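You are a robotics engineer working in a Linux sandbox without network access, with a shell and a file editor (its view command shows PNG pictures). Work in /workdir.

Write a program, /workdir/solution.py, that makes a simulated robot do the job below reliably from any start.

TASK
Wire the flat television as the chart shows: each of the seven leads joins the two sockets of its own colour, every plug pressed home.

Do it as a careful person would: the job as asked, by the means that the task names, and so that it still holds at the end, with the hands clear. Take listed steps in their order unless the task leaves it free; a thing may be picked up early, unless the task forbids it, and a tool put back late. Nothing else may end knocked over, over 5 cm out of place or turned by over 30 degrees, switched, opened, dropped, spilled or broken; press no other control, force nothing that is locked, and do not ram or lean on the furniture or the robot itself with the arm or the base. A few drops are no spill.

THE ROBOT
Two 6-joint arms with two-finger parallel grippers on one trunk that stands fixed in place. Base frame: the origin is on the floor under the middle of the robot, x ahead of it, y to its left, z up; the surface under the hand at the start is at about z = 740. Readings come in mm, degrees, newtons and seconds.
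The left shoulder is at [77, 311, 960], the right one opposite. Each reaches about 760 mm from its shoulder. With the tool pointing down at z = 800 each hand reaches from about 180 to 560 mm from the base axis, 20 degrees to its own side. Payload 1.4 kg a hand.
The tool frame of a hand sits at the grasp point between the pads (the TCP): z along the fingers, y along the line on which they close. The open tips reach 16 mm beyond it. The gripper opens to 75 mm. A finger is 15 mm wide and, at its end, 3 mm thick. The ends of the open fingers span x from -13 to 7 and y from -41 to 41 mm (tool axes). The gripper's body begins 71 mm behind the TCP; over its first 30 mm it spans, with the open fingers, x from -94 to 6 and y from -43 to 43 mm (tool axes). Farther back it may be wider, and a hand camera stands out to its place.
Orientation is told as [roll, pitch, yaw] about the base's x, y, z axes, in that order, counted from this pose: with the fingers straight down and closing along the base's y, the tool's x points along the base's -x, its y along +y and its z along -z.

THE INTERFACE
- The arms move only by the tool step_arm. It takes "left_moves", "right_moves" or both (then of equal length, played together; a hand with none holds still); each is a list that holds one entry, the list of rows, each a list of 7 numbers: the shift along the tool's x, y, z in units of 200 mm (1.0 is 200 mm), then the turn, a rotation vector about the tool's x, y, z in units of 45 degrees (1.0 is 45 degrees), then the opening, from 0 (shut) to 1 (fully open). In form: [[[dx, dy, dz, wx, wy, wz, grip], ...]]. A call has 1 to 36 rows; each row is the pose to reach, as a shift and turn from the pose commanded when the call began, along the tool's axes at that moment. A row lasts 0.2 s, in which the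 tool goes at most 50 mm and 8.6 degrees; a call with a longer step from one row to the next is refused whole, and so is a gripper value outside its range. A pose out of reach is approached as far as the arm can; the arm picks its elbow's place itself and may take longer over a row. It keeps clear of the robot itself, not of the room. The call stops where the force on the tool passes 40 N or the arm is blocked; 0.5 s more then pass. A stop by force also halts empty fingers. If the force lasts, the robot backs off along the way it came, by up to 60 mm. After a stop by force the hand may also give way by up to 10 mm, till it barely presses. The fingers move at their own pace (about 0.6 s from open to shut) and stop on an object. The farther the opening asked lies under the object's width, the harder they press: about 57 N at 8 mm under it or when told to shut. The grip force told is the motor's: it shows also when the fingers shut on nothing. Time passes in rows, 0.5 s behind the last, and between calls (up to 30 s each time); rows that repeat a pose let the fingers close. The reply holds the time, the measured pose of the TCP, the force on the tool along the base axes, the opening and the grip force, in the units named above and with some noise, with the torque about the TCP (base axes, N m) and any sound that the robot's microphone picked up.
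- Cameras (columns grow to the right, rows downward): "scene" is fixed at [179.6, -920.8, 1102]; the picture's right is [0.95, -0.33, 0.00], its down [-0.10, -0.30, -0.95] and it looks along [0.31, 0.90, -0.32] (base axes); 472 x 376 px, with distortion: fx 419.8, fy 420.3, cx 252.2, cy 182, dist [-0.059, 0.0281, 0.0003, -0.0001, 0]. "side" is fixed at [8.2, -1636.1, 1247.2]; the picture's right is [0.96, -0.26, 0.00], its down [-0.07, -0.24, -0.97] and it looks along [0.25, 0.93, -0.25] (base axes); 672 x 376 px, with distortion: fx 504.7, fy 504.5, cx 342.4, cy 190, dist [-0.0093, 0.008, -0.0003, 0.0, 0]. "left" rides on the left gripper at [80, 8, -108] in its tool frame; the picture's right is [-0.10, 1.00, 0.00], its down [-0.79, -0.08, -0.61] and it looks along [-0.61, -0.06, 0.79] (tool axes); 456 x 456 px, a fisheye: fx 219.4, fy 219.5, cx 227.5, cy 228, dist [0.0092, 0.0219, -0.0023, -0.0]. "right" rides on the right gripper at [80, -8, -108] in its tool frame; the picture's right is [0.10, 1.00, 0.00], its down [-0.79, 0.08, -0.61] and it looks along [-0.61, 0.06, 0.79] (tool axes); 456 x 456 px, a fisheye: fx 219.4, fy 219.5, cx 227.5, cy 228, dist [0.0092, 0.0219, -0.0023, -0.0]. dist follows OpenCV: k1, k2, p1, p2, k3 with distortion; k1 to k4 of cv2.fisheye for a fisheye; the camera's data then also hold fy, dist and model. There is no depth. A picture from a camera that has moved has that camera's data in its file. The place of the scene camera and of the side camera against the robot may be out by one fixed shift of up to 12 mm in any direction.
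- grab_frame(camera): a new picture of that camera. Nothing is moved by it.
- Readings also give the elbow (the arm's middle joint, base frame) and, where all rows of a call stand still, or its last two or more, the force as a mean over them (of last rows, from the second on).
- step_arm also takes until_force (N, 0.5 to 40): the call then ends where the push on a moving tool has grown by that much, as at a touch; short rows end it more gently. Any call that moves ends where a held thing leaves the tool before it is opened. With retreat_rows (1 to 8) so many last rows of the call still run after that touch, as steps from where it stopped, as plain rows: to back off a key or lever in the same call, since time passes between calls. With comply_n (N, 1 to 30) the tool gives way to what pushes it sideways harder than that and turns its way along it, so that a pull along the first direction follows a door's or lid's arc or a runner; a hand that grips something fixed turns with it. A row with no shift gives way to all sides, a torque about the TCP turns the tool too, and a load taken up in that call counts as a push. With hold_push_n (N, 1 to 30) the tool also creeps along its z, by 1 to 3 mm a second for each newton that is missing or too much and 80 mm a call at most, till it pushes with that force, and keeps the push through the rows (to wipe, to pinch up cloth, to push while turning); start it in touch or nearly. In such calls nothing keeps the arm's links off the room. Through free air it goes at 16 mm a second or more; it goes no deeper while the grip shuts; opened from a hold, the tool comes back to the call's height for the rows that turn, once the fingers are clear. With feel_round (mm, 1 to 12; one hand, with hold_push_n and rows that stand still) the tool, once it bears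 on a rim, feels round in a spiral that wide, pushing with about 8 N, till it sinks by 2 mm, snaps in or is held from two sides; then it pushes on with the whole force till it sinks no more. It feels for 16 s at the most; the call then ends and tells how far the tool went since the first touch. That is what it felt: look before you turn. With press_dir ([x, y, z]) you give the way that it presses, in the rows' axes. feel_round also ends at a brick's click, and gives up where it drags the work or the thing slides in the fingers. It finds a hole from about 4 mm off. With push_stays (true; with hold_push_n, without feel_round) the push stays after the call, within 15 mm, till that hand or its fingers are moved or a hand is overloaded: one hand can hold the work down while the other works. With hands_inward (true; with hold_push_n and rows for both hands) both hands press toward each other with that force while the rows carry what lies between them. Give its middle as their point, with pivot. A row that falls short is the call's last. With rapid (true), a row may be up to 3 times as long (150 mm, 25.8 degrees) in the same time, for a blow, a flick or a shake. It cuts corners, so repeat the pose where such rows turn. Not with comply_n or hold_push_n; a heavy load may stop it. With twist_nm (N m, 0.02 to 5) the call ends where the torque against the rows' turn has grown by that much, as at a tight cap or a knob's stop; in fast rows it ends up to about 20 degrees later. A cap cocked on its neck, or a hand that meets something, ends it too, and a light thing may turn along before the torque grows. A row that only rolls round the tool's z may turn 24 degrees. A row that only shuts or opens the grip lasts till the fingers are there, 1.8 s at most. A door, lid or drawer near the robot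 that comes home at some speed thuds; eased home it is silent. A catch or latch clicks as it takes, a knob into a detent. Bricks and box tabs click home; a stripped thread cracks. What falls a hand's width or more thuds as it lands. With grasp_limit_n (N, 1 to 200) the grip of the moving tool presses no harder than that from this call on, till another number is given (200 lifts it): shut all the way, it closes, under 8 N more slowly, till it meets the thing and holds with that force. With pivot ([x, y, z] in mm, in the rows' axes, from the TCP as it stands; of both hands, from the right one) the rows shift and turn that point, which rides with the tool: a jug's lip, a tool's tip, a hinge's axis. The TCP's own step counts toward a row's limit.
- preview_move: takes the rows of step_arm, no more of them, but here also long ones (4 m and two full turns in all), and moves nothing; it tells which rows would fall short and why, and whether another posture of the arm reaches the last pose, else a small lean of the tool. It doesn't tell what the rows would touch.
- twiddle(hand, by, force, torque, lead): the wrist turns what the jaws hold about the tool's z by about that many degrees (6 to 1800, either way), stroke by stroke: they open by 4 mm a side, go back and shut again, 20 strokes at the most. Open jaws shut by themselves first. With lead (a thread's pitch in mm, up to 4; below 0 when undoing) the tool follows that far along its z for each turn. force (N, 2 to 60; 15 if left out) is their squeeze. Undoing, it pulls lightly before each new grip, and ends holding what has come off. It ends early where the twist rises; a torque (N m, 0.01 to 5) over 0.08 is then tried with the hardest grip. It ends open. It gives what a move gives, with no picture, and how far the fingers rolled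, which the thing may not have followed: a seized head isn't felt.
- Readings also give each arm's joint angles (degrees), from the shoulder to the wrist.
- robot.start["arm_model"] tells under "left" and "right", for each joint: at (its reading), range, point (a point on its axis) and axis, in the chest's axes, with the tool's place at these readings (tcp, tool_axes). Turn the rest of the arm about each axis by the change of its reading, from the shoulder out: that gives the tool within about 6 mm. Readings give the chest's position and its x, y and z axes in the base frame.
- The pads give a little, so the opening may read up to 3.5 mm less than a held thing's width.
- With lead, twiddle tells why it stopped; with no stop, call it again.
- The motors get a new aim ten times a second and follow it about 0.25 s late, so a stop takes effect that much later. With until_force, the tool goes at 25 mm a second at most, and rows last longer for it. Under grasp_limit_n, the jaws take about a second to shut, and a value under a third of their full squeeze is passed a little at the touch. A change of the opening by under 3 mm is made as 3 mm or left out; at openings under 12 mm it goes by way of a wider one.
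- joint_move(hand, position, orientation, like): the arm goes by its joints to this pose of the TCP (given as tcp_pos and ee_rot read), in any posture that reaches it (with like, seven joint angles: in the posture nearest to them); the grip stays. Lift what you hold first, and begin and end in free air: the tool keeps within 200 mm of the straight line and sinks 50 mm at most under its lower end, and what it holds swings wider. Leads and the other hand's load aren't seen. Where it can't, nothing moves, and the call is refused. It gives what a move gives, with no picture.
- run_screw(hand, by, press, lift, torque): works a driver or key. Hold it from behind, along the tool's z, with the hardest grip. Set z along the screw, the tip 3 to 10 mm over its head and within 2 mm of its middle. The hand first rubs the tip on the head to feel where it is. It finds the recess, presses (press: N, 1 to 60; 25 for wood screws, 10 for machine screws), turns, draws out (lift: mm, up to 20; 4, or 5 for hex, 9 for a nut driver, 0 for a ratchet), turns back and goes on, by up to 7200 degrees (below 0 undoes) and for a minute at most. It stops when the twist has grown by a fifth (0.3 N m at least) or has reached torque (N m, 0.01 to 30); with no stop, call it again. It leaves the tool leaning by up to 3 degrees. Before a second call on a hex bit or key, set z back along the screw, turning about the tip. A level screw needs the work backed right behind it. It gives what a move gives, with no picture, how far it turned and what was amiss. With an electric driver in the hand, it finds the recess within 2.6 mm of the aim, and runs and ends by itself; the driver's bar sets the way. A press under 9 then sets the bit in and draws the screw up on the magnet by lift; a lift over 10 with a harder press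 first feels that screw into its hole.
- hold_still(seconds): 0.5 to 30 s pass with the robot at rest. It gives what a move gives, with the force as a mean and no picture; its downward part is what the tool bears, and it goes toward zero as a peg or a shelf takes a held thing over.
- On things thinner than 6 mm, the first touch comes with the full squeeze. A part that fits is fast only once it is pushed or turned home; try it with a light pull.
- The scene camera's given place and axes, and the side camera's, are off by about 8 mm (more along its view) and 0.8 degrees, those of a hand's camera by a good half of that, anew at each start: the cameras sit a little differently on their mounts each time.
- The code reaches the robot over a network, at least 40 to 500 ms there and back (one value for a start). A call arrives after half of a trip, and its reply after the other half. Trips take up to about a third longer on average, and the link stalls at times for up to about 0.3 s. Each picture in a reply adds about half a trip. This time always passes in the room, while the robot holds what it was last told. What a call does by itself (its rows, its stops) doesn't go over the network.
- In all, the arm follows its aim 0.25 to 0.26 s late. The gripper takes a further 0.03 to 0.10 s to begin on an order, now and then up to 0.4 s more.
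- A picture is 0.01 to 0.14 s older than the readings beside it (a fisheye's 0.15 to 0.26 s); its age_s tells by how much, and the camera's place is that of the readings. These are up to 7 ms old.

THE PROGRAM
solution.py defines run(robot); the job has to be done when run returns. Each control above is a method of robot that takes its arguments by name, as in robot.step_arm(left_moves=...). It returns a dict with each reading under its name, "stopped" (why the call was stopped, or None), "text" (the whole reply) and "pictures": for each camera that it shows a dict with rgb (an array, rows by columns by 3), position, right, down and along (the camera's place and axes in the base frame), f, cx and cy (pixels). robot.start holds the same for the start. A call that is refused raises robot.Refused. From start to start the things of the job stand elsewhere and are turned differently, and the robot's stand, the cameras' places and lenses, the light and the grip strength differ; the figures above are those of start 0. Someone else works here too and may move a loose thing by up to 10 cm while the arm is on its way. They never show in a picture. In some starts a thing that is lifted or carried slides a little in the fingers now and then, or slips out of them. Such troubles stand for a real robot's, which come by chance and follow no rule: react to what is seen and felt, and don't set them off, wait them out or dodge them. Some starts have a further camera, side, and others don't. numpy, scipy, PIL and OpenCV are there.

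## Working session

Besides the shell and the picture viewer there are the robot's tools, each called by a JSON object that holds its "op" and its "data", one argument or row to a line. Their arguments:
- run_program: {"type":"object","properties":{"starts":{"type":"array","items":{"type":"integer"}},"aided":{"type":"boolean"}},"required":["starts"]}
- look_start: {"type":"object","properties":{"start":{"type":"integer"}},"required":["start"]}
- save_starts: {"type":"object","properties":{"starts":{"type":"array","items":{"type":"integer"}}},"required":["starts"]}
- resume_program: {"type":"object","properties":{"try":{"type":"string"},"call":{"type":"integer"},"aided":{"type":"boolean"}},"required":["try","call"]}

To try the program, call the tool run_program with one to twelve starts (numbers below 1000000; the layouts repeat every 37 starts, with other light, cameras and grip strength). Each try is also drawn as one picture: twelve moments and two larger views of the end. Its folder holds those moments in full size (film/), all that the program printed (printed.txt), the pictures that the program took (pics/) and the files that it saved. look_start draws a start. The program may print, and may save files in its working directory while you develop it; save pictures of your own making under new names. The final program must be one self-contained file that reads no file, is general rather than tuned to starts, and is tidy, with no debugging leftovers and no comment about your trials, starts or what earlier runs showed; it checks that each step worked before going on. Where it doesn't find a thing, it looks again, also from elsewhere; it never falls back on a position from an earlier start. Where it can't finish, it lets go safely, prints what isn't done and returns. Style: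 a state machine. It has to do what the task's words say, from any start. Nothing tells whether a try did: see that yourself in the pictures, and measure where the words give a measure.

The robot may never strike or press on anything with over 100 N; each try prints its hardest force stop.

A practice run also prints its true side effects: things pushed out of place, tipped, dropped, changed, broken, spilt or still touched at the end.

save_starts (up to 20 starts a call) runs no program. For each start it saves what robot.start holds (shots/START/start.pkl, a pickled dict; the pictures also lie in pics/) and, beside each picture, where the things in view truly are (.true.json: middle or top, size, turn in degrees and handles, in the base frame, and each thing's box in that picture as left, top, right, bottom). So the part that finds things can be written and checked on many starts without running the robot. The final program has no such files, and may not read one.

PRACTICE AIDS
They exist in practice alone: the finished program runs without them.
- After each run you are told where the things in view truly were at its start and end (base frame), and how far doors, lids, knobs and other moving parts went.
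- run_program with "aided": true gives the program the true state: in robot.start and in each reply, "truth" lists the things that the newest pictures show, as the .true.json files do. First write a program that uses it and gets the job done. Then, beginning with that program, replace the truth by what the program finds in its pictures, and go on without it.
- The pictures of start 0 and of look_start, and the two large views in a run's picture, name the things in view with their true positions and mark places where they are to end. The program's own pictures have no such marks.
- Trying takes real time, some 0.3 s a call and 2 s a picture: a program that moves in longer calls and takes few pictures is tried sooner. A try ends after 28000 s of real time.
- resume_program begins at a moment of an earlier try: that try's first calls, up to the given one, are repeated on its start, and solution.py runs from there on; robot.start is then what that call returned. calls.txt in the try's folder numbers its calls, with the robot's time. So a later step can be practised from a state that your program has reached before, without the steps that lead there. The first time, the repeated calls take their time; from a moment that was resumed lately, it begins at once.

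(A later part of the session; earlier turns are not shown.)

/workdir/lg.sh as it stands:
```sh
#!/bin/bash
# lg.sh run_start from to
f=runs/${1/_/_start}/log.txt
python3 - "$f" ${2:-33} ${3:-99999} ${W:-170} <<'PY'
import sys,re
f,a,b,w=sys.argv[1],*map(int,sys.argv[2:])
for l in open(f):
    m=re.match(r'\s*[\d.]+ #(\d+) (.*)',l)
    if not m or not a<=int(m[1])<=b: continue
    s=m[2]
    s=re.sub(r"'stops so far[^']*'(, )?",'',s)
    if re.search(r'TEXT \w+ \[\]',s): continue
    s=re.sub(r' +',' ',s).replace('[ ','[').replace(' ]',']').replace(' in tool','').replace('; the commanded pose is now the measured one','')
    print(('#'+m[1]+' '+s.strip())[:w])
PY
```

{"op": "run_program", "data": {
  "starts": [0,3,5,8,9,11,14,15,16,17,18,19],
  "aided": true
}}

```text
start 0: the program ran to its end; ended at 3203 s after 1409 calls; force stops 0; side effects: none; picture: runs/034_start0/film.png
truly, at the start (base frame, mm): brown lead middle [603.0, -294.0, 744.0]; brown plug middle [500.0, -335.0, 748.0], turned -69.0 degrees; brown plug middle [706.0, -254.0, 748.0], turned -69.0 degrees; orange lead middle [415.0, 338.0, 744.0]; orange plug middle [306.0, 286.0, 748.0], turned -64.0 degrees; orange plug middle [524.0, 391.0, 748.0], turned -64.0 degrees; red lead middle [591.0, -430.0, 744.0]; red plug middle [470.0, -473.0, 748.0], turned -71.0 degrees; red plug middle [712.0, -388.0, 748.0], turned -71.0 degrees; blue lead middle [479.0, 258.0, 744.0]; blue plug middle [357.0, 267.0, 748.0], turned -94.0 degrees; blue plug middle [600.0, 248.0, 748.0], turned -94.0 degrees; yellow lead middle [538.0, 290.0, 744.0]; yellow plug middle [410.0, 295.0, 748.0], turned -92.0 degrees; yellow plug middle [666.0, 287.0, 748.0], turned -92.0 degrees; white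 lead middle [489.0, -271.0, 744.0]
truly, at the end (base frame, mm): brown lead middle [400.0, 139.0, 830.0]; brown plug middle [446.0, 141.0, 786.0], turned -9.0 degrees; brown plug middle [377.0, 183.0, 786.0], turned -8.0 degrees; orange lead middle [543.0, 106.0, 802.0]; orange plug middle [528.0, 133.0, 786.0], turned -10.0 degrees; orange plug middle [557.0, 31.0, 786.0], turned 170.0 degrees; red lead middle [447.0, -16.0, 799.0]; red plug middle [448.0, -57.0, 786.0], turned 169.0 degrees; red plug middle [470.0, 61.0, 786.0], turned -10.0 degrees; blue lead middle [505.0, -91.0, 799.0]; blue plug middle [469.0, -112.0, 786.0], turned -10.0 degrees; blue plug middle [543.0, -33.0, 786.0], turned -9.0 degrees; yellow lead middle [368.0, -197.0, 820.0]; yellow plug middle [314.0, -168.0, 786.0], turned 171.0 degrees; yellow plug middle [434.0, -166.0, 786.0], turned 171.0 degrees; white lead middle [380.0, 12.0, 845.0]
Not wired: green.
seated 12 cpu 470

start 3: the program ran to its end; ended at 2787 s after 1321 calls; force stops 3, the hardest at 40 N; side effects: none; picture: runs/034_start3/film.png
truly, at the start (base frame, mm): brown lead middle [314.0, -205.0, 744.0]; brown plug middle [206.0, -185.0, 748.0], turned -100.0 degrees; brown plug middle [423.0, -224.0, 748.0], turned -100.0 degrees; orange lead middle [319.0, 539.0, 744.0]; orange plug middle [198.0, 542.0, 748.0], turned -92.0 degrees; orange plug middle [440.0, 535.0, 748.0], turned -92.0 degrees; red lead middle [508.0, -277.0, 744.0]; red plug middle [380.0, -278.0, 748.0], turned -90.0 degrees; red plug middle [636.0, -276.0, 748.0], turned -90.0 degrees; blue lead middle [301.0, 358.0, 744.0]; blue plug middle [180.0, 354.0, 748.0], turned -88.0 degrees; blue plug middle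 [423.0, 362.0, 748.0], turned -88.0 degrees; yellow lead middle [338.0, 382.0, 744.0]; yellow plug middle [210.0, 389.0, 748.0], turned -93.0 degrees; yellow plug middle [466.0, 374.0, 748.0], turned -93.0 degrees; white lead middle [393.0, -183.0, 744.0]
truly, at the end (base frame, mm): brown lead middle [321.0, 274.0, 812.0]; brown plug middle [373.0, 263.0, 786.0], turned 180.0 degrees; brown plug middle [299.0, 294.0, 786.0], turned 180.0 degrees; orange lead middle [455.0, 209.0, 813.0]; orange plug middle [456.0, 266.0, 786.0], turned -1.0 degrees; orange plug middle [498.0, 169.0, 786.0], turned -4.0 degrees; red lead middle [395.0, 129.0, 846.0]; red plug middle [404.0, 67.0, 786.0], turned 176.0 degrees; red plug middle [408.0, 187.0, 786.0], turned -4.0 degrees; blue lead middle [442.0, 64.0, 816.0]; blue plug middle [494.0, 104.0, 786.0], turned 179.0 degrees; blue plug middle [432.0, 15.0, 786.0], turned -2.0 degrees; yellow lead middle [412.0, -275.0, 758.0]; yellow plug middle [356.0, -315.0, 746.0], turned -88.0 degrees; yellow plug middle [478.0, -311.0, 750.0], turned -4.0 degrees; white lead middle [301.0, 102.0, 830.0]
Not wired: yellow.
seated 12 cpu 478

start 5: the program ran to its end; ended at 1424 s after 696 calls; force stops 2, the hardest at 40 N; side effects: none; picture: runs/034_start5/film.png
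truly, at the start (base frame, mm): brown lead middle [416.0, -224.0, 744.0]; brown plug middle [307.0, -204.0, 748.0], turned -101.0 degrees; brown plug middle [524.0, -246.0, 748.0], turned -104.0 degrees; orange lead middle [320.0, 538.0, 744.0]; orange plug middle [201.0, 559.0, 748.0], turned -100.0 degrees; orange plug middle [439.0, 517.0, 748.0], turned -100.0 degrees; red lead middle [319.0, -259.0, 744.0]; red plug middle [192.0, -275.0, 748.0], turned -83.0 degrees; red plug middle [446.0, -244.0, 748.0], turned -83.0 degrees; blue lead middle [321.0, 394.0, 744.0]; blue plug middle [202.0, 419.0, 748.0], turned -104.0 degrees; blue plug middle [440.0, 364.0, 748.0], turned -107.0 degrees; yellow lead middle [433.0, 380.0, 744.0]; yellow plug middle [306.0, 376.0, 748.0], turned -80.0 degrees; yellow plug middle [560.0, 370.0, 748.0], turned -95.0 degrees; white lead middle [333.0, -169.0, 744.0]
truly, at the end (base frame, mm): brown lead middle [323.0, 279.0, 825.0]; brown plug middle [371.0, 259.0, 786.0], turned 180.0 degrees; brown plug middle [295.0, 287.0, 786.0], turned -179.0 degrees; orange lead middle [466.0, 210.0, 842.0]; orange plug middle [453.0, 264.0, 786.0], turned 0.0 degrees; orange plug middle [500.0, 170.0, 786.0], turned 0.0 degrees; red lead middle [431.0, 122.0, 812.0]; red plug middle [410.0, 65.0, 786.0], turned -178.0 degrees; red plug middle [409.0, 185.0, 786.0], turned -178.0 degrees; blue lead middle [444.0, 65.0, 820.0]; blue plug middle [498.0, 105.0, 786.0], turned 179.0 degrees; blue plug middle [440.0, 15.0, 786.0], turned -2.0 degrees; yellow lead middle [347.0, -57.0, 826.0]; yellow plug middle [415.0, -46.0, 786.0], turned 2.0 degrees; yellow plug middle [298.0, -70.0, 786.0], turned 0.0 degrees; white lead middle [315.0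, 121.0, 810.0]
All seven leads are wired.
seated 14 cpu 173

start 8: the program ran to its end; ended at 1452 s after 718 calls; force stops 1, the hardest at 40 N; side effects: none; picture: runs/034_start8/film.png
truly, at the start (base frame, mm): brown lead middle [375.0, -212.0, 744.0]; brown plug middle [281.0, -154.0, 748.0], turned -122.0 degrees; brown plug middle [469.0, -271.0, 748.0], turned -122.0 degrees; orange lead middle [510.0, 512.0, 744.0]; orange plug middle [391.0, 533.0, 748.0], turned -100.0 degrees; orange plug middle [629.0, 491.0, 748.0], turned -100.0 degrees; red lead middle [464.0, -290.0, 744.0]; red plug middle [339.0, -317.0, 748.0], turned -78.0 degrees; red plug middle [589.0, -264.0, 748.0], turned -78.0 degrees; blue lead middle [397.0, 357.0, 744.0]; blue plug middle [275.0, 352.0, 748.0], turned -89.0 degrees; blue plug middle [518.0, 356.0, 748.0], turned -94.0 degrees; yellow lead middle [463.0, 356.0, 744.0]; yellow plug middle [342.0, 315.0, 748.0], turned -73.0 degrees; yellow plug middle [583.0, 402.0, 748.0], turned -68.0 degrees; white lead middle [533.0, -209.0, 744.0]
truly, at the end (base frame, mm): brown lead middle [448.0, 277.0, 818.0]; brown plug middle [492.0, 243.0, 786.0], turned -178.0 degrees; brown plug middle [416.0, 270.0, 786.0], turned -179.0 degrees; orange lead middle [570.0, 197.0, 818.0]; orange plug middle [574.0, 248.0, 786.0], turned 1.0 degrees; orange plug middle [621.0, 154.0, 786.0], turned -179.0 degrees; red lead middle [523.0, 105.0, 802.0]; red plug middle [530.0, 48.0, 786.0], turned -178.0 degrees; red plug middle [530.0, 168.0, 786.0], turned 1.0 degrees; blue lead middle [612.0, 32.0, 833.0]; blue plug middle [619.0, 89.0, 786.0], turned 0.0 degrees; blue plug middle [561.0, -2.0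, 786.0], turned -1.0 degrees; yellow lead middle [476.0, -104.0, 818.0]; yellow plug middle [418.0, -86.0, 786.0], turned 1.0 degrees; yellow plug middle [536.0, -62.0, 786.0], turned 1.0 degrees; white lead middle [422.0, 75.0, 812.0]
All seven leads are wired.
seated 14 cpu 173

start 9: the program ran to its end; ended at 1815 s after 889 calls; force stops 0; side effects: none; picture: runs/034_start9/film.png
truly, at the start (base frame, mm): brown lead middle [619.0, -281.0, 744.0]; brown plug middle [526.0, -340.0, 748.0], turned -57.0 degrees; brown plug middle [712.0, -221.0, 748.0], turned -57.0 degrees; orange lead middle [450.0, 478.0, 744.0]; orange plug middle [329.0, 491.0, 748.0], turned -96.0 degrees; orange plug middle [570.0, 465.0, 748.0], turned -96.0 degrees; red lead middle [499.0, -369.0, 744.0]; red plug middle [372.0, -355.0, 748.0], turned -96.0 degrees; red plug middle [627.0, -383.0, 748.0], turned -96.0 degrees; blue lead middle [453.0, 329.0, 744.0]; blue plug middle [332.0, 345.0, 748.0], turned -98.0 degrees; blue plug middle [573.0, 311.0, 748.0], turned -98.0 degrees; yellow lead middle [464.0, 374.0, 744.0]; yellow plug middle [337.0, 389.0, 748.0], turned -97.0 degrees; yellow plug middle [592.0, 359.0, 748.0], turned -97.0 degrees; white lead middle [518.0, -242.0, 744.0]
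truly, at the end (base frame, mm): brown lead middle [439.0, 222.0, 839.0]; brown plug middle [468.0, 212.0, 786.0], turned 178.0 degrees; brown plug middle [394.0, 244.0, 786.0], turned -3.0 degrees; orange lead middle [544.0, 171.0, 810.0]; orange plug middle [551.0, 212.0, 786.0], turned -1.0 degrees; orange plug middle [591.0, 115.0, 786.0], turned 177.0 degrees; red lead middle [520.0, 74.0, 801.0]; red plug middle [494.0, 15.0, 786.0], turned 178.0 degrees; red plug middle [501.0, 135.0, 786.0], turned -1.0 degrees; blue lead middle [552.0, -14.0, 794.0]; blue plug middle [586.0, 50.0, 786.0], turned -5.0 degrees; blue plug middle [521.0, -37.0, 786.0], turned -4.0 degrees; yellow lead middle [418.0, -107.0, 802.0]; yellow plug middle [493.0, -96.0, 786.0], turned -3.0 degrees; yellow plug middle [374.0, -111.0, 786.0], turned 178.0 degrees; white lead middle [385.0, 59.0, 827.0]
All seven leads are wired.
seated 14 cpu 269

start 11: the program ran to its end; ended at 1885 s after 778 calls; force stops 2, the hardest at 40 N; side effects: none; picture: runs/034_start11/film.png
truly, at the start (base frame, mm): brown lead middle [567.0, -304.0, 744.0]; brown plug middle [461.0, -334.0, 748.0], turned -74.0 degrees; brown plug middle [674.0, -274.0, 748.0], turned -74.0 degrees; orange lead middle [568.0, 309.0, 744.0]; orange plug middle [448.0, 325.0, 748.0], turned -98.0 degrees; orange plug middle [688.0, 292.0, 748.0], turned -98.0 degrees; red lead middle [546.0, -378.0, 744.0]; red plug middle [429.0, -430.0, 748.0], turned -66.0 degrees; red plug middle [663.0, -326.0, 748.0], turned -66.0 degrees; blue lead middle [515.0, 269.0, 744.0]; blue plug middle [393.0, 267.0, 748.0], turned -90.0 degrees; blue plug middle [636.0, 271.0, 748.0], turned -90.0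 degrees; yellow lead middle [417.0, 281.0, 745.0]; yellow plug middle [293.0, 312.0, 748.0], turned -99.0 degrees; yellow plug middle [536.0, 234.0, 748.0], turned -116.0 degrees; white lead middle [500.0, -275.0, 744.0]
truly, at the end (base frame, mm): brown lead middle [460.0, 178.0, 824.0]; brown plug middle [489.0, 144.0, 786.0], turned 168.0 degrees; brown plug middle [421.0, 187.0, 786.0], turned -13.0 degrees; orange lead middle [570.0, 94.0, 797.0]; orange plug middle [571.0, 132.0, 786.0], turned -10.0 degrees; orange plug middle [596.0, 30.0, 786.0], turned 170.0 degrees; red lead middle [503.0, 1.0, 847.0]; red plug middle [485.0, -55.0, 786.0], turned 168.0 degrees; red plug middle [510.0, 63.0, 786.0], turned 169.0 degrees; blue lead middle [540.0, -61.0, 844.0]; blue plug middle [580.0, -33.0, 786.0], turned -13.0 degrees; blue plug middle [504.0, -110.0, 786.0], turned -13.0 degrees; yellow lead middle [398.0, -161.0, 845.0]; yellow plug middle [467.0, -163.0, 786.0], turned -11.0 degrees; yellow plug middle [347.0, -161.0, 786.0], turned 169.0 degrees; white lead middle [385.0, 0.0, 818.0]
All seven leads are wired.
seated 14 cpu 207

start 14: the program ran to its end; ended at 1586 s after 797 calls; force stops 2, the hardest at 40 N; side effects: none; picture: runs/034_start14/film.png
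truly, at the start (base frame, mm): brown lead middle [376.0, -233.0, 744.0]; brown plug middle [266.0, -243.0, 748.0], turned -84.0 degrees; brown plug middle [486.0, -221.0, 748.0], turned -84.0 degrees; orange lead middle [525.0, 432.0, 745.0]; orange plug middle [405.0, 438.0, 748.0], turned -95.0 degrees; orange plug middle [645.0, 438.0, 748.0], turned -82.0 degrees; red lead middle [531.0, -348.0, 744.0]; red plug middle [405.0, -327.0, 748.0], turned -100.0 degrees; red plug middle [657.0, -370.0, 748.0], turned -100.0 degrees; blue lead middle [407.0, 345.0, 744.0]; blue plug middle [285.0, 349.0, 748.0], turned -92.0 degrees; blue plug middle [528.0, 340.0, 748.0], turned -92.0 degrees; yellow lead middle [498.0, 416.0, 744.0]; yellow plug middle [396.0, 358.0, 748.0], turned -84.0 degrees; yellow plug middle [541.0, 525.0, 748.0], turned -6.0 degrees; white lead middle [543.0, -142.0, 744.0]
truly, at the end (base frame, mm): brown lead middle [319.0, 275.0, 824.0]; brown plug middle [280.0, 261.0, 786.0], turned 2.0 degrees; brown plug middle [358.0, 237.0, 786.0], turned 2.0 degrees; orange lead middle [443.0, 193.0, 823.0]; orange plug middle [440.0, 246.0, 786.0], turned -176.0 degrees; orange plug middle [491.0, 154.0, 786.0], turned -177.0 degrees; red lead middle [385.0, 105.0, 841.0]; red plug middle [406.0, 44.0, 786.0], turned -178.0 degrees; red plug middle [399.0, 165.0, 786.0], turned -176.0 degrees; blue lead middle [456.0, 46.0, 846.0]; blue plug middle [493.0, 90.0, 786.0], turned 5.0 degrees; blue plug middle [439.0, -3.0, 786.0], turned -175.0 degrees; yellow lead middle [345.0, -84.0, 802.0]; yellow plug middle [418.0, -66.0, 786.0], turned 5.0 degrees; yellow plug middle [301.0, -95.0, 786.0], turned -176.0 degrees; white lead middle [323.0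, 98.0, 843.0]
All seven leads are wired.
seated 14 cpu 238

start 15: the program ran to its end; ended at 1700 s after 898 calls; force stops 1, the hardest at 40 N; side effects: none; picture: runs/034_start15/film.png
truly, at the start (base frame, mm): brown lead middle [478.0, -287.0, 745.0]; brown plug middle [383.0, -230.0, 748.0], turned -128.0 degrees; brown plug middle [581.0, -322.0, 748.0], turned -102.0 degrees; orange lead middle [524.0, 447.0, 744.0]; orange plug middle [405.0, 431.0, 748.0], turned -82.0 degrees; orange plug middle [644.0, 464.0, 748.0], turned -82.0 degrees; red lead middle [532.0, -325.0, 744.0]; red plug middle [405.0, -310.0, 748.0], turned -97.0 degrees; red plug middle [659.0, -339.0, 748.0], turned -97.0 degrees; blue lead middle [578.0, 294.0, 744.0]; blue plug middle [458.0, 318.0, 748.0], turned -101.0 degrees; blue plug middle [697.0, 270.0, 748.0], turned -101.0 degrees; yellow lead middle [645.0, 327.0, 744.0]; yellow plug middle [524.0, 370.0, 748.0], turned -109.0 degrees; yellow plug middle [766.0, 285.0, 748.0], turned -109.0 degrees; white lead middle [480.0, -260.0, 744.0]
truly, at the end (base frame, mm): brown lead middle [416.0, 212.0, 843.0]; brown plug middle [454.0, 204.0, 786.0], turned -178.0 degrees; brown plug middle [377.0, 229.0, 786.0], turned 2.0 degrees; orange lead middle [548.0, 179.0, 792.0]; orange plug middle [536.0, 212.0, 786.0], turned 4.0 degrees; orange plug middle [585.0, 120.0, 786.0], turned -178.0 degrees; red lead middle [517.0, 75.0, 839.0]; red plug middle [499.0, 10.0, 786.0], turned -180.0 degrees; red plug middle [494.0, 131.0, 786.0], turned 0.0 degrees; blue lead middle [571.0, -2.0, 798.0]; blue plug middle [586.0, 53.0, 786.0], turned 2.0 degrees; blue plug middle [531.0, -39.0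, 786.0], turned 0.0 degrees; yellow lead middle [449.0, -143.0, 817.0]; yellow plug middle [391.0, -127.0, 786.0], turned 2.0 degrees; yellow plug middle [508.0, -100.0, 786.0], turned 4.0 degrees; white lead middle [387.0, 37.0, 818.0]
All seven leads are wired.
seated 14 cpu 229

start 16: the program ran to its end; ended at 3941 s after 1601 calls; force stops 1, the hardest at 40 N; side effects: none; picture: runs/034_start16/film.png
truly, at the start (base frame, mm): brown lead middle [352.0, -216.0, 744.0]; brown plug middle [243.0, -229.0, 748.0], turned -83.0 degrees; brown plug middle [462.0, -203.0, 748.0], turned -83.0 degrees; orange lead middle [331.0, 572.0, 744.0]; orange plug middle [219.0, 618.0, 748.0], turned -112.0 degrees; orange plug middle [443.0, 526.0, 748.0], turned -112.0 degrees; red lead middle [510.0, -280.0, 744.0]; red plug middle [382.0, -272.0, 748.0], turned -94.0 degrees; red plug middle [637.0, -289.0, 748.0], turned -94.0 degrees; blue lead middle [312.0, 394.0, 744.0]; blue plug middle [190.0, 387.0, 748.0], turned -87.0 degrees; blue plug middle [433.0, 401.0, 748.0], turned -87.0 degrees; yellow lead middle [486.0, 478.0, 744.0]; yellow plug middle [367.0, 428.0, 748.0], turned -67.0 degrees; yellow plug middle [604.0, 527.0, 748.0], turned -67.0 degrees; white lead middle [327.0, -152.0, 744.0]
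truly, at the end (base frame, mm): brown lead middle [439.0, -212.0, 755.0]; brown plug middle [513.0, -262.0, 747.0], turned 45.0 degrees; brown plug middle [417.0, -183.0, 748.0], turned 176.0 degrees; orange lead middle [465.0, 265.0, 828.0]; orange plug middle [429.0, 303.0, 786.0], turned 10.0 degrees; orange plug middle [491.0, 217.0, 786.0], turned 12.0 degrees; red lead middle [402.0, 162.0, 847.0]; red plug middle [420.0, 97.0, 786.0], turned 11.0 degrees; red plug middle [399.0, 216.0, 786.0], turned 11.0 degrees; blue lead middle [443.0, 469.0, 753.0]; blue plug middle [378.0, 453.0, 746.0], turned -105.0 degrees; blue plug middle [450.0, 516.0, 750.0], turned 93.0 degrees; yellow lead middle [371.0, -17.0, 801.0]; yellow plug middle [445.0, -10.0, 786.0], turned 12.0 degrees; yellow plug middle [333.0, -53.0, 786.0], turned -169.0 degrees; white lead middle [316.0, 142.0, 803.0]
KeyError('cap')
seated 10 cpu 788

start 17: the program ran to its end; ended at 1869 s after 852 calls; force stops 0; side effects: none; picture: runs/034_start17/film.png
truly, at the start (base frame, mm): brown lead middle [413.0, -343.0, 744.0]; brown plug middle [306.0, -314.0, 748.0], turned -106.0 degrees; brown plug middle [520.0, -370.0, 748.0], turned -102.0 degrees; orange lead middle [425.0, 330.0, 744.0]; orange plug middle [305.0, 344.0, 748.0], turned -97.0 degrees; orange plug middle [544.0, 315.0, 748.0], turned -97.0 degrees; red lead middle [519.0, -385.0, 744.0]; red plug middle [396.0, -350.0, 748.0], turned -109.0 degrees; red plug middle [644.0, -411.0, 748.0], turned -101.0 degrees; blue lead middle [525.0, 237.0, 744.0]; blue plug middle [404.0, 246.0, 748.0], turned -98.0 degrees; blue plug middle [647.0, 239.0, 748.0], turned -88.0 degrees; yellow lead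 middle [543.0, 250.0, 745.0]; yellow plug middle [424.0, 295.0, 748.0], turned -107.0 degrees; yellow plug middle [658.0, 193.0, 748.0], turned -120.0 degrees; white lead middle [512.0, -309.0, 744.0]
truly, at the end (base frame, mm): brown lead middle [386.0, 186.0, 801.0]; brown plug middle [439.0, 162.0, 787.0], turned 178.0 degrees; brown plug middle [364.0, 193.0, 786.0], turned 178.0 degrees; orange lead middle [546.0, 103.0, 837.0]; orange plug middle [521.0, 164.0, 786.0], turned 176.0 degrees; orange plug middle [564.0, 68.0, 786.0], turned 176.0 degrees; red lead middle [475.0, 45.0, 802.0]; red plug middle [474.0, 86.0, 786.0], turned -3.0 degrees; red plug middle [470.0, -34.0, 786.0], turned -2.0 degrees; blue lead middle [536.0, -32.0, 835.0]; blue plug middle [560.0, 4.0, 786.0], turned 178.0 degrees; blue plug middle [498.0, -86.0, 786.0], turned 177.0 degrees; yellow lead middle [400.0, -133.0, 814.0]; yellow plug middle [471.0, -145.0, 786.0], turned 0.0 degrees; yellow plug middle [353.0, -164.0, 786.0], turned -4.0 degrees; white lead middle [370.0, 17.0, 815.0]
All seven leads are wired.
seated 14 cpu 227

start 18: the program ran to its end; ended at 1649 s after 855 calls; force stops 0; side effects: none; picture: runs/034_start18/film.png
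truly, at the start (base frame, mm): brown lead middle [387.0, -173.0, 745.0]; brown plug middle [281.0, -149.0, 748.0], turned -111.0 degrees; brown plug middle [493.0, -158.0, 748.0], turned -70.0 degrees; orange lead middle [313.0, 539.0, 744.0]; orange plug middle [193.0, 547.0, 748.0], turned -93.0 degrees; orange plug middle [434.0, 533.0, 748.0], turned -91.0 degrees; red lead middle [450.0, -304.0, 744.0]; red plug middle [327.0, -268.0, 748.0], turned -106.0 degrees; red plug middle [572.0, -340.0, 748.0], turned -107.0 degrees; blue lead middle [490.0, 372.0, 744.0]; blue plug middle [368.0, 380.0, 748.0], turned -94.0 degrees; blue plug middle [611.0, 364.0, 748.0], turned -94.0 degrees; yellow lead middle [325.0, 430.0, 744.0]; yellow plug middle [204.0, 389.0, 748.0], turned -71.0 degrees; yellow plug middle [447.0, 472.0, 748.0], turned -71.0 degrees; white lead middle [362.0, -162.0, 744.0]
truly, at the end (base frame, mm): brown lead middle [285.0, 283.0, 840.0]; brown plug middle [329.0, 283.0, 786.0], turned -178.0 degrees; brown plug middle [252.0, 308.0, 786.0], turned 4.0 degrees; orange lead middle [446.0, 250.0, 838.0]; orange plug middle [411.0, 292.0, 786.0], turned 4.0 degrees; orange plug middle [462.0, 200.0, 786.0], turned 2.0 degrees; red lead middle [353.0, 150.0, 839.0]; red plug middle [376.0, 90.0, 786.0], turned -178.0 degrees; red plug middle [370.0, 211.0, 786.0], turned -176.0 degrees; blue lead middle [427.0, 86.0, 843.0]; blue plug middle [463.0, 136.0, 786.0], turned 2.0 degrees; blue plug middle [409.0, 42.0, 786.0], turned 1.0 degrees; yellow lead middle [315.0, -36.0, 818.0]; yellow plug middle [387.0, -19.0, 786.0], turned 3.0 degrees; yellow plug middle [270.0, -48.0, 786.0], turned 2.0 degrees; white lead middle [267.0, 122.0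, 832.0]
All seven leads are wired.
seated 14 cpu 219

start 19: the program ran to its end; ended at 2395 s after 988 calls; force stops 1, the hardest at 40 N; side effects: none; picture: runs/034_start19/film.png
truly, at the start (base frame, mm): brown lead middle [558.0, -278.0, 744.0]; brown plug middle [448.0, -288.0, 748.0], turned -85.0 degrees; brown plug middle [668.0, -269.0, 748.0], turned -86.0 degrees; orange lead middle [441.0, 460.0, 744.0]; orange plug middle [324.0, 432.0, 748.0], turned -77.0 degrees; orange plug middle [559.0, 488.0, 748.0], turned -77.0 degrees; red lead middle [448.0, -298.0, 744.0]; red plug middle [320.0, -308.0, 748.0], turned -85.0 degrees; red plug middle [576.0, -287.0, 748.0], turned -86.0 degrees; blue lead middle [460.0, 300.0, 744.0]; blue plug middle [339.0, 286.0, 748.0], turned -83.0 degrees; blue plug middle [581.0, 314.0, 748.0], turned -84.0 degrees; yellow lead middle [457.0, 389.0, 744.0]; yellow plug middle [338.0, 341.0, 748.0], turned -67.0 degrees; yellow plug middle [576.0, 436.0, 748.0], turned -68.0 degrees; white lead middle [472.0, -222.0, 744.0]
truly, at the end (base frame, mm): brown lead middle [326.0, 188.0, 815.0]; brown plug middle [378.0, 175.0, 786.0], turned 175.0 degrees; brown plug middle [305.0, 210.0, 786.0], turned -6.0 degrees; orange lead middle [488.0, 126.0, 810.0]; orange plug middle [460.0, 172.0, 786.0], turned -5.0 degrees; orange plug middle [497.0, 72.0, 786.0], turned -7.0 degrees; red lead middle [390.0, 35.0, 846.0]; red plug middle [396.0, -23.0, 786.0], turned 172.0 degrees; red plug middle [408.0, 97.0, 786.0], turned -7.0 degrees; blue lead middle [452.0, -39.0, 846.0]; blue plug middle [488.0, 8.0, 786.0], turned 174.0 degrees; blue plug middle [421.0, -76.0, 786.0],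 turned 174.0 degrees; yellow lead middle [312.0, -131.0, 810.0]; yellow plug middle [270.0, -144.0, 786.0], turned 175.0 degrees; yellow plug middle [390.0, -133.0, 786.0], turned -5.0 degrees; white lead middle [287.0, 15.0, 818.0]
All seven leads are wired.
seated 14 cpu 353
```

```bash
cd /workdir && cat sm.py && python sm.py 034 | grep -A9 "start0\|start3\|start16" | cut -c1-1500 | head -60
```

```text
import sys,re,glob,collections
short={'FETCH':'F','TAKE_OVER':'TO','TAKE_HANGING':'TH','SEAT':'S','UNPLUG':'U','LAY_DOWN':'LAY','INSPECT':'I','FINISH':'END','SURVEY':'SV'}
why={'not well between':'pinch','no longer there':'gone','was not found':'nolead','lies out of reach':'far','not to be seen':'noplug','cannot meet':'meet','plug is out of reach':'reach','get round':'gives','sits badly':'bad','slipped out':'SLIP','made out':'tv','has shifted':'shift','does not go in':'noin','come out':'noout','left the tool':'DROP','blocked':'BLOCK','force':'FORCE','(out of reach':'OOR'}
tot=collections.Counter()
for d in sorted(glob.glob(f'runs/{sys.argv[1]}_start*'),key=lambda s:int(s.split('start')[1])):
    out=[];col=None;st=None
    try: lines=open(d+'/log.txt').read().split('\n')
    except: continue
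    for l in lines:
        w=l.split()
        if len(w)<3: continue
        if w[2] in short:
            if w[3]!=col: col=w[3]; out.append(f'[{col}]')
            st=short[w[2]]; out.append(st+w[1]); tot[st]+=1
        elif w[2]=='SETBACK':
            k=next((v for k,v in why.items() if k in l),l[20:60]); out[-1]+='!'+k; tot[st+'!'+k]+=1
        elif w[2]=='ENTER': out[-1]+='+' if w[-1]=='True' else '-'; tot['enter'+w[-1]]+=1
        elif w[2]=='PRESS': out[-1]+='P' if w[-1]=='True' else 'p'; tot['press'+w[-1]]+=1
        elif 'heard: pop' in l or 'heard: thud' in l: out[-1]+='(pop)' if 'pop' in l else '(thud)'
        elif w[2]=='WALL' and len(sys.argv)>2: out.append(l[12:])
        elif w[2]=='Traceback' and 'cap' not in ''.join(lines[-6:]): out.append('CRASH')
    print(d.split('start')[1]+':',' '.join(out))
print(dict(sorted(tot.items())))
```

```bash
cd /workdir && python sm.py 034 > /tmp/sm34.txt; grep "^0:\|^3:\|^16:" /tmp/sm34.txt; tail -1 /tmp/sm34.txt
```

```text
0: [None] SV#0 [green] F#32 TH#47 TH#62!gives TH#85!bad TH#109!bad TH#133!bad LAY#157 F#161 TO#176!pinch TO#193!pinch TH#210 TO#225 TH#246 S#266!noin S#305!noin TH#344 S#365!noin S#410!noin TO#449 TH#469!gives TH#489!gives TH#509!gives TH#529!gives LAY#556 [orange] F#560 TO#575 TH#592 S#608+P TO#629!reach TO#634 S#647+P [white] F#660 TO#675 TO#692 TH#709 S#722!shift TH#725 S#745+P S#757+P [brown] F#769 TH#786 TH#801 S#819+P S#836+P [red] F#850 TO#869 TH#886 S#907+P TO#923 S#940+P [blue] F#952 TO#967 TO#984 TH#999 S#1016-+P S#1049------!noin S#1104-+P [yellow] F#1129 TO#1144 TO#1161 TH#1178 S#1193+P S#1205+P [green] F#1223!nolead F#1245!nolead F#1267!nolead F#1289!nolead F#1311!nolead F#1333!nolead F#1355!nolead F#1377!nolead [None] I#1399 END#1408
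3: [None] SV#0 [green] F#32 TO#47 TO#67 TH#84 S#97+P S#114+P [white] F#129 TH#144 TO#157 TH#177 S#192+P TO#204 S#221-+P [red] F#242 TO#257 TO#274 TH#292 S#305+P S#321+P [blue] F#335 TO#352 TH#365!gives TH#383 S#396+P S#415+P [orange] F#431 TO#446 TH#463 S#479+P TO#491!reach TO#502 S#519+P [brown] F#534 TO#549 TO#562 TH#579 S#594+P TO#608 S#625+P [yellow] F#641 TH#656 S#671-+P TO#701 S#716-+p+p+(pop)P [None] I#802 [yellow] U#820(pop)!noout [None] I#833 [yellow] F#851!gives F#891 TO#918!DROP TO#942!pinch TO#959!pinch TO#976!pinch LAY#989 F#993 TO#1020!pinch TO#1037!pinch TO#1054!pinch TO#1071!pinch LAY#1088 F#1092!gone F#1109!gone F#1126!gone F#1141!gone F#1158!gone F#1171!gone F#1188!gone F#1203!gone F#1218!gone F#1235!gone F#1252!gone F#1265!gone F#1280!gone F#1297!gone [None] I#1314 END#1320
16: [None] SV#0 [green] F#32 TH#53 S#68+P S#84+P [white] F#103 TH#118 S#135+P TO#149 TO#162 TO#179 S#196+P [red] F#210 TO#225 TO#242 TH#260 S#279+P S#299+P [blue] F#311 TO#326 TH#339!noplug TH#350!noplug TH#356!noplug TH#365 S#380!noin S#435!noin TH#490!noplug LAY#501 F#505 TO#546!pinch TO#563!pinch TO#580!pinch TO#597!pinch LAY#614 [orange] F#618 TO#633 TH#653!gives TH#672 S#685+P TO#697!reach TO#702!reach TO#707 S#724+P [yellow] F#739 TH#758 TO#771 TH#791 S#804+P TO#816 S#833+P [brown] F#847 TH#862 S#875+P TO#889 TO#904(pop) TO#921 TO#941 TO#958 S#975+P [None] I#990 [brown] U#1002!noout U#1020(pop)!noout [None] I#1038 [brown] F#1050!gone F#1075!gone F#1100!pinch F#1139 TO#1174 TH#1191!noplug TH#1203!noplug TH#1209!noplug TH#1215!gives LAY#1251 [blue] F#1255!gives F#1293!gives F#1331!gives F#1369!gives F#1407!gives [brown] F#1445!gone F#1470 TH#1505!noplug TH#1511!noplug TH#1517!noplug TH#1523!noplug LAY#1529 F#1533!gone F#1558!gives [blue] F#1596
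{'END': 11, 'F': 128, 'F!DROP': 1, 'F!FORCE': 1, 'F!gives': 7, 'F!gone': 18, 'F!nolead': 8, 'F!pinch': 1, 'I': 16, 'LAY': 9, 'S': 178, 'S!noin': 9, 'S!shift': 2, 'S!the television has been moved': 1, 'SV': 12, 'TH': 150, 'TH!OOR': 1, 'TH!bad': 11, 'TH!gives': 13, 'TH!noplug': 15, 'TO': 185, 'TO!DROP': 1, 'TO!gives': 2, 'TO!pinch': 13, 'TO!reach': 14, 'U': 4, 'U!noout': 3, 'enterFalse': 46, 'enterTrue': 170, 'pressFalse': 4, 'pressTrue': 166}
```

```bash
cd /workdir && cat > l2.sh <<'EOF'
#!/bin/bash
W=${W:-130} ./lg.sh $1 $2 $3 | grep -v "opt \|gripcost\|push ${X:+\|$X}" | sed 's/ err.*$//'
EOF
chmod +x l2.sh; ./l2.sh 034_0 32 110; cat dev/lv.py | head -40
```

```text
#32 lead yellow 0.91 [402. 301.2 744.] [652. 291.1 744.]
#32 lead green 0.93 [387.1 285.5 744.] [613.8 353.5 744.]
#32 lead white 0.84 [369.2 -261.1 744.] [605.7 -275.9 744.]
#32 lead red 0.93 [471.8 -473.2 744.] [707.7 -388.2 744.]
#32 lead brown 0.71 [501.7 -333. 744.] [701.9 -252. 744.]
#32 ['green', 'orange', 'white', 'brown', 'red', 'blue', 'yellow'] {'left': array([-0.4, 0.3, 0.2, 2.3, 0.4, 1.1]), 'right': array
#32 FETCH green None ('right', ('green', 1), 90, False) {}
#34 lead green 0.95 [385.5 289.1 744.] [612.7 357.2 744.]
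#34 pick left 1.29 [386. 289. 759.] 98 False
#34 pick left 0.98 [609. 356. 760.] -60 False
#37 lead green 0.99 [603. 353.1 744.] [514.4 333. 744.]
#37 plug l 0.85 [11.8 2.9 73.2] -60 -88 d [-1.8 -0.3 16. -1.4 -7.2 1.7]
#37 pick left 0.98 [615. 355. 760.] -60 False
#39 plug l 0.89 [4.7 0.4 46.6] -60 90 d [-1.2 -2. 4.5 0.3 -0.6 -2.2]
#41 plug l 0.76 [6.5 1. 29.] -58 90 d [-0. -1. 1.4 2.8 -0.2 -0.]
#43 plug l 0.73 [3.3 0.3 14.6] -59 -90 d [0. -1.6 1.4 -0.8 0.6 0.5]
#44 grip left 0 gap 12.0 z [619.5 355.1 761.]
#47 plug l 0.81 [3.1 0.1 14.8] -59 -89 d [0.1 -1.7 3.4 0.1 0.3 0.8]
#47 plug l 0.75 [3.1 0.1 14.9] -58 -89 d [0.1 -1.8 3.4 1.1 0.2 0.8]
#47 TAKE_HANGING green right 52 ('right', ('green', 1), 90, False) {'left': (-58, -3, 'n')}
#47 offer 0.37 [368. 43. 1094.] [-44. 30. -103.]
#50 plug r 0.82 [59.8 -6.5 106.4] 42 -79 d [-5.7 7.6 7.4 -7.7 5.4 -29.7]
#52 plug r 0.79 [56.1 63.2 74.6] 55 -42 d [-4.1 -1.8 1.1 4.8 -0.6 3.6]
#54 plug r 0.80 [5.2 -1.7 52.7] 58 -83 d [3.2 -4.6 -0. 2.3 -1.7 -3.6]
#56 plug r 0.84 [0.2 -1.8 40.] 55 -89 d [-1.9 1.8 -0.1 2.8 -0.1 1.1]
#58 plug r 0.80 [4.3 0.5 26.4] 53 -89 d [-0.2 0.3 0.1 0.6 -0.1 0.6]
#60 plug r 0.86 [3.3 -0.3 13.1] 52 -88 d [0.2 0.8 -0.1 0.3 -0.2 1.]
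#61 grip right 0 gap 12.2 z [330.9 -10.4 888.9]
#62 plug r 0.81 [4.4 -0. 12.4] 52 90 d [-0. -1.2 0.5 0.2 -0.5 -0.4]
#62 TAKE_HANGING green left 52 ('right', ('green', 1), 90, False) {'left': (-58, -3, 'n'), 'right': (52, 2, 'n')}
#62 offer 0.51 [331. -48. 1080.] [44. 29. -62.]
#62 lower left [359. -84. 933.] [-115. 72. -163.]
#64 grip left 44.0 gap 43.9 z [362.3 -81.3 938.2]
#68 plug l 0.80 [27.7 -5.5 87.4] 33 51 d [8.5 -0.4 -24.5 3. 23.7 12.8]
#70 plug l 0.80 [53.5 -60. 75.8] 57 70 d [-8.3 -12.1 0.8 -5.7 -0.5 19.1]
#72 plug l 0.84 [0.9 -2.2 49.5] 48 88 d [15.8 7.3 -8.3 11. -1.1 -20.6]
#74 plug l 0.77 [-3.1 11.8 44.] 56 -68 d [-15.8 -6.1 2. 4.1 3.8 21.6]
#76 plug l 0.89 [-6.3 -1.6 42.9] 67 -54 d [-2.1 -19.2 6.6 -15.6 3.5 35.8]
#78 plug l 0.85 [-1.4 -1.5 38.5] 73 -43 d [-1.7 -7.3 2.9 -14.3 8.4 11.4]
#80 plug l 0.84 [0.5 -4.2 34.7] 67 -75 d [6.4 2.7 2.1 -0.9 6.4 -32.6]
#82 plug l 0.90 [6.9 -1.6 25.3] 64 -86 d [1.5 11.2 -3.1 -4.8 0.1 -10.7]
#84 plug l 0.86 [8.3 0.1 19.6] 69 -81 d [1. 1.2 -2.9 -6.3 0. 4.8]
#84 SETBACK the fingers do not get round the plug
#84 RECOVER green left {'right': (52, 2, 'n')}
#85 TAKE_HANGING green left 52 ('right', ('green', 1), 90, False) {'right': (52, 2, 'n')}
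#85 offer 0.52 [346. -100. 1078.] [46. 29. -58.]
#88 plug l 0.84 [38.7 7.5 96.4] 41 74 d [0. -13.1 -18.6 0.1 24.1 36.]
#90 plug l 0.85 [58.9 -61.9 76.6] 53 50 d [-2.5 0.4 2.7 -1. -1.1 -0.7]
#92 plug l 0.85 [7.1 -1.4 56.2] 53 -89 d [3.7 3.2 -1.7 -1.2 -0. 2.4]
#94 plug l 0.89 [0.9 0.7 43.2] 56 -88 d [-1. -4.3 0.1 -3.6 -0.3 2.]
#96 plug l 0.86 [-2.7 2.3 45.1] 56 90 d [-2.1 -18.6 7.9 -3.8 -0.5 -0.6]
#98 plug l 0.85 [-7.3 -4.2 39.] 61 -75 d [4.9 -8.6 0.1 -6.1 1.7 15.7]
#100 plug l 0.91 [1.8 2.5 32.9] 57 -90 d [-3.2 9.4 1.4 0.9 -0.5 -14.7]
#102 plug l 0.90 [5.9 2.2 26.5] 63 -90 d [2. 7.4 -2. -2.8 -0.4 -0.4]
#104 plug l 0.87 [7.6 -0.2 16.6] 64 89 d [0.8 9.2 -2.9 0.6 0.1 -1.2]
#105 grip left 0 gap 12.2 z [326.1 -53.5 905.4]
#106 plug l 0.98 [7.9 -0.4 18.2] 64 -88 d [-0.4 1.2 0.9 0.1 -1.1 2.]
#107 grip left 44.0 gap 44.2 z [326.4 -54.4 906.2]
#108 SETBACK the plug sits badly in the fingers
#108 RECOVER green left {'right': (52, 2, 'n')}
#109 TAKE_HANGING green left 52 ('left', ('green', 1), -90, False) {'right': (52, 2, 'n')}
#109 offer 0.48 [340. -36. 1084.] [51. 27. -64.]
from u import *
def looks(run):
    d=glob.glob(f'/workdir/runs/{run}')[0]; L=pickle.load(open(d+'/L.pkl','rb'))
    fs=sorted((f for f in glob.glob(d+'/pics/*.png') if '/000_' not in f),key=lambda f:int(os.path.basename(f).split('_')[0]))
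    for r,f in zip(L,fs): r['file']=f
    return L
def mkview(r):
    p=dict(r['pic']); p['rgb']=cv2.imdecode(p['rgb'],1) if p['rgb'] is not None else cv2.imread(r['file'])[:,:,::-1]; return View(p,r['tool'],r['mount'],r['gap'],r['bal'])
def show(r,rad=45,sc=4,gain=150,draw=True):
    v=mkview(r); pts=[]; c=None; t=f"#{r['n']} {r['h'][0]} {r['state']}"
    for f in r['fits']:
        if f[0]=='plug':
            _,col,prior,spread,pose,fo=f; P=PLUGS[col].outline(v,pose)[0]; pts.append((v.project(put(pose,P)),(0,0,255) if not pts else (255,0,255))); c=v.project(put(pose,[(0,0,3)]))[0]; t+=f' {fo:.2f}'
        if f[0]=='tv':
            P=TV_SHARP.outline(v,f[1])[0]; pts.append((v.project(put(f[1],P)),(255,255,0)))
        if f[0]=='lead' and f[2] is not None and f[3]>.4: pts.append((v.project(f[2]),(0,0,255)))
    if c is None or rad>200: c=(228,228); sc=rad*sc/228; rad=228
    return label(crop(v,c,rad,sc,pts if draw else [],gain),t)
if __name__=='__main__':
    ims=[]; rad=float(os.environ.get('R',45)); sc=float(os.environ.get('S',340))/2/rad
    for a in sys.argv[1:]:
        run,ns=a.split(':'); L=looks(run.replace('_','_start'))
        for n in ns.split(','):
            lo,hi=(n.split('-')*2)[:2]
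            ims+=[show(r,rad,sc,draw=not os.environ.get('RAW')) for r in L if int(lo)<=r['n']<=int(hi)]
    sheet(ims,int(os.environ.get('N',4)))
```

```bash
cd /workdir && R=228 S=400 N=3 RAW=1 python dev/lv.py 034_0:68,88,90,92,94,98
```

```text
(no output)
```

View /workdir/v/a.png

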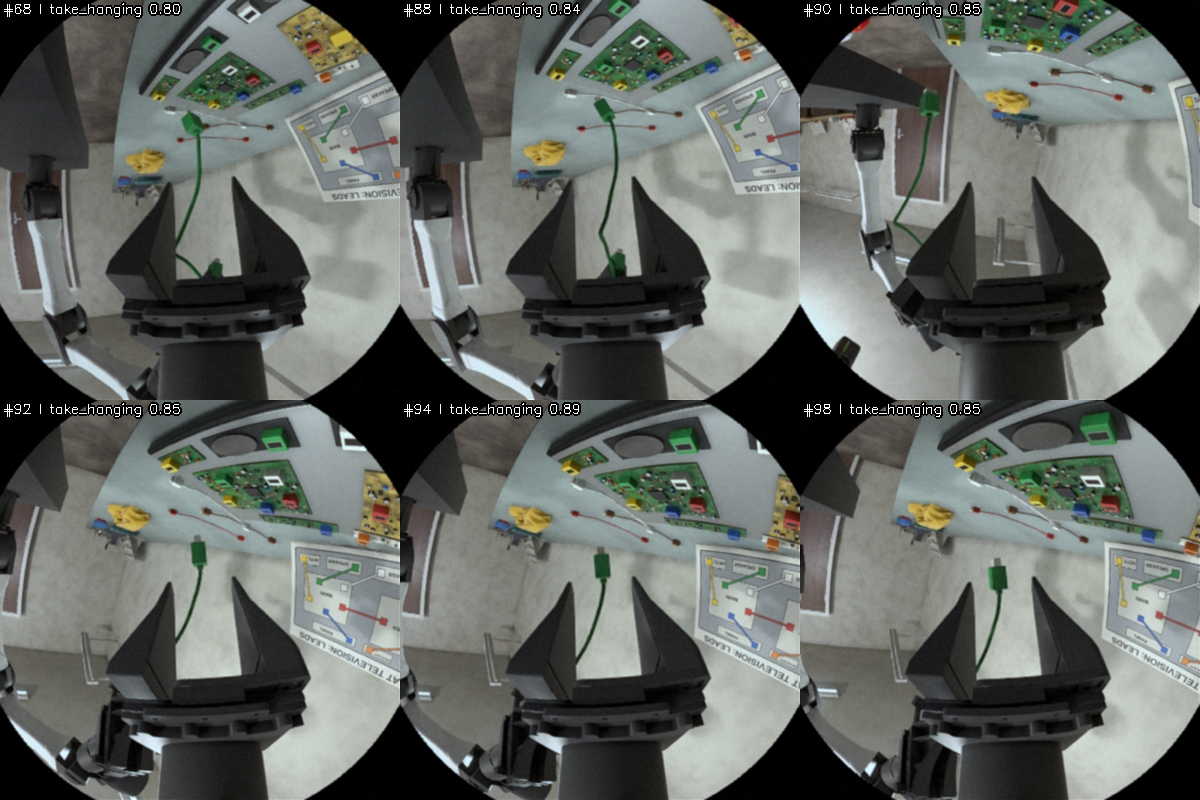

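```bash
cd /workdir && ./l2.sh 034_0 157 226 | grep -v "offer" | cut -c1-100 | head -62; echo ...; X="plug [lr]" ./l2.sh 034_0 266 305 | cut -c1-100
```

```text
#157 LAY_DOWN green left ('right', ('green', 1), 90, False) {'right': (52, 2, 'n')}
#160 grip right 26 gap 26.0 z [384.1 -295.6 772.7]
#161 FETCH green left ('left', ('green', 1), -90, False) {}
#163 lead green 0.89 [579.8 -401.4 744.] [378.1 -295.8 744.]
#163 pick right 2.01 [577. -401. 760.] -60 False
#163 pick right 1.65 [380. -297. 759.] 87 False
#166 lead green 0.98 [386. -298.7 744.] [467.5 -336.2 744.]
#166 plug r 0.55 [0.5 -0.2 60.5] 89 75 d [-0.1 5. -2. -0.2 -3.5 -15.5]
#166 pick right 1.65 [392. -302. 760.] 87 False
#168 plug r 0.65 [10.1 -4.2 30.1] 94 87 d [-1.5 9.2 4.3 -4.5 -5.3 12.6]
#170 plug r 0.60 [4. -0.3 17.6] 90 87 d [0.1 3.5 2.6 3. 1. -0.2]
#172 plug r 0.58 [4. -1.4 8.5] 87 88 d [-0.2 2.8 1.9 2.8 1.8 0.3]
#173 grip right 0 gap 12.2 z [390.3 -299.7 765.]
#176 plug r 0.54 [3.3 0.1 9.9] 87 89 d [0.1 -2.6 1.8 -0.1 -1.5 -1.2]
#176 plug r 0.57 [4. 0.1 8.6] 87 89 d [0.1 -4. 2.5 -0.2 -1.6 -1.4]
#176 TAKE_OVER green left -90 ('right', ('green', 0), 90, False) {'right': (87, 2, 'n')}
#176 pass 0.19 [252. 92. 1067.] [92. 46. 62.] [-48. 50. 121.]
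#178 plug r 0.54 [4.4 0.2 8.] 87 88 d [0.2 -0.6 0.3 -0.1 -2.1 -1.8]
#180 hands 1.74 skew [0. 0. 0.] -> [3.9 1. 0.] giver [23.6 6. 67.9]
#183 hands 1.90 skew [4.2 0. -0.1] -> [4.4 1.2 -0.6] giver [22.3 4.6 32.1]
#186 hands 1.90 skew [4.5 1.1 -0.1] -> [4.5 1.3 -0.3] giver [20.4 6. 20.4]
#189 hands 1.90 skew [4.7 1.4 0.3] -> [3.9 1.8 0.2] giver [22. 6.5 7.2]
#190 grip left 0 gap 0.0 z [238.6 94.2 1058.4]
#191 grip left 26.0 gap 26.0 z [238.4 93.9 1058.5]
#192 SETBACK the plug is not well between the fingers
#192 RECOVER green left {'right': (87, 2, 'n')}
#193 TAKE_OVER green left -90 ('right', ('green', 1), 90, False) {'right': (87, 2, 'n')}
#193 pass 0.13 [298. 39. 1074.] [88. 38. 48.] [-40. 62. 122.]
#195 plug r 0.63 [4.3 0.2 8.2] 87 88 d [0.2 0.2 -0.1 -0.1 -1.6 -2.]
#197 hands 1.79 skew [0. 0. 0.] -> [1.3 3.1 -0.9] giver [21.2 2.1 63.6]
#200 hands 1.85 skew [1.3 3.8 -0.8] -> [1.8 3.9 1.4] giver [22.6 9. 33.1]
#203 hands 1.95 skew [1.5 3.8 1.2] -> [2.1 3.9 1.5] giver [22.7 7.9 21.]
#206 hands 1.95 skew [1.6 3.8 1.2] -> [2.1 3.3 0.7] giver [20.9 8.7 7.7]
#207 grip left 0 gap 0.0 z [277.4 44. 1060.]
#208 grip left 26.0 gap 26.0 z [277.4 43.6 1060.3]
#209 SETBACK the plug is not well between the fingers
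#209 RECOVER green left {'right': (87, 2, 'n')}
#210 TAKE_HANGING green left 64 ('left', ('green', 1), -90, False) {'right': (87, 2, 'n')}
#213 plug l 0.76 [24.3 26.2 99.5] 44 52 d [-5.7 -31.8 -30.6 1.9 22.5 26.3]
#215 plug l 0.67 [53. -69.4 73.7] 65 71 d [2.8 -2.1 -0.4 -1.8 -2.1 0.6]
#217 plug l 0.86 [1.1 -5.5 56.9] 63 -89 d [2.1 3.5 -1.9 3. 2.4 1.2]
#219 plug l 0.91 [5.8 1.1 42.4] 66 89 d [-0.7 -0.7 0.4 -1.6 0.3 -0.8]
#221 plug l 0.88 [3.1 -1. 25.1] 64 -89 d [0.3 -0.4 -0.1 0.1 0.1 1.1]
#223 plug l 0.90 [3.1 -0.4 11.8] 63 -89 d [0.3 -0.7 -0.6 1. -0.4 -0.5]
#224 grip left 0 gap 12.2 z [394.7 -77.4 933.3]
#225 plug l 0.88 [3.3 -0.1 12.1] 63 -88 d [-0.1 0.2 0.4 -0.8 0.9 1.6]
#225 TAKE_OVER green right -90 ('left', ('green', 1), -90, False) {'right': (87, 2, 'n'), 'left': (6
#225 lower right [349. -192. 986.] [77. 41. 15.]
...
#266 SEAT green left ('left', ('green', 1), -90, False) {'right': (-91, 13, 'w'), 'left': (49, 2, 'n
#269 tip [39.2 15.8 72.8] h 89.6 rot [17.9 7.8 -1.8]
#271 tip [41.4 22. 51.1] h 66.5 rot [19.4 5. -3.]
#273 tip [35.6 21.6 43.5] h 57.3 rot [18.2 5.8 -1.4]
#277 tip [29. 2.5 26.] h 38.7 rot [-7.8 8.6 -0.2]
#279 tip [22.6 1. 19.3] h 29.5 rot [-9.3 9.5 -0.1]
#283 tip [21.5 0.8 22.4] h 34.0 rot [-9.7 13.3 0.6]
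#285 tip [20. 0.4 16.2] h 26.9 rot [-9.8 13.3 0.4]
#289 tip [20.5 4. 19.9] h 30.8 rot [-8.8 12.9 0.6]
#291 tip [16.9 2.9 21.] h 29.8 rot [-9.1 12.6 0.4]
#295 tip [24.4 21.6 34.9] h 48.2 rot [16.7 13.4 -1.1]
#297 tip [22.7 19.1 31.4] h 43.8 rot [16.3 13.5 -1.1]
#301 tip [26.9 17.1 33.1] h 45.6 rot [16.3 9.7 -1.4]
#303 tip [25.3 14.6 28.3] h 40.1 rot [15.5 9.7 -1.]
#305 SETBACK the plug does not go in
#305 RECOVER green left {'right': (-91, 13, 'w'), 'left': (49, 2, 'n')}
#305 SEAT green left ('left', ('green', 1), -90, False) {'right': (-91, 13, 'w'), 'left': (49, 2, 'n
```

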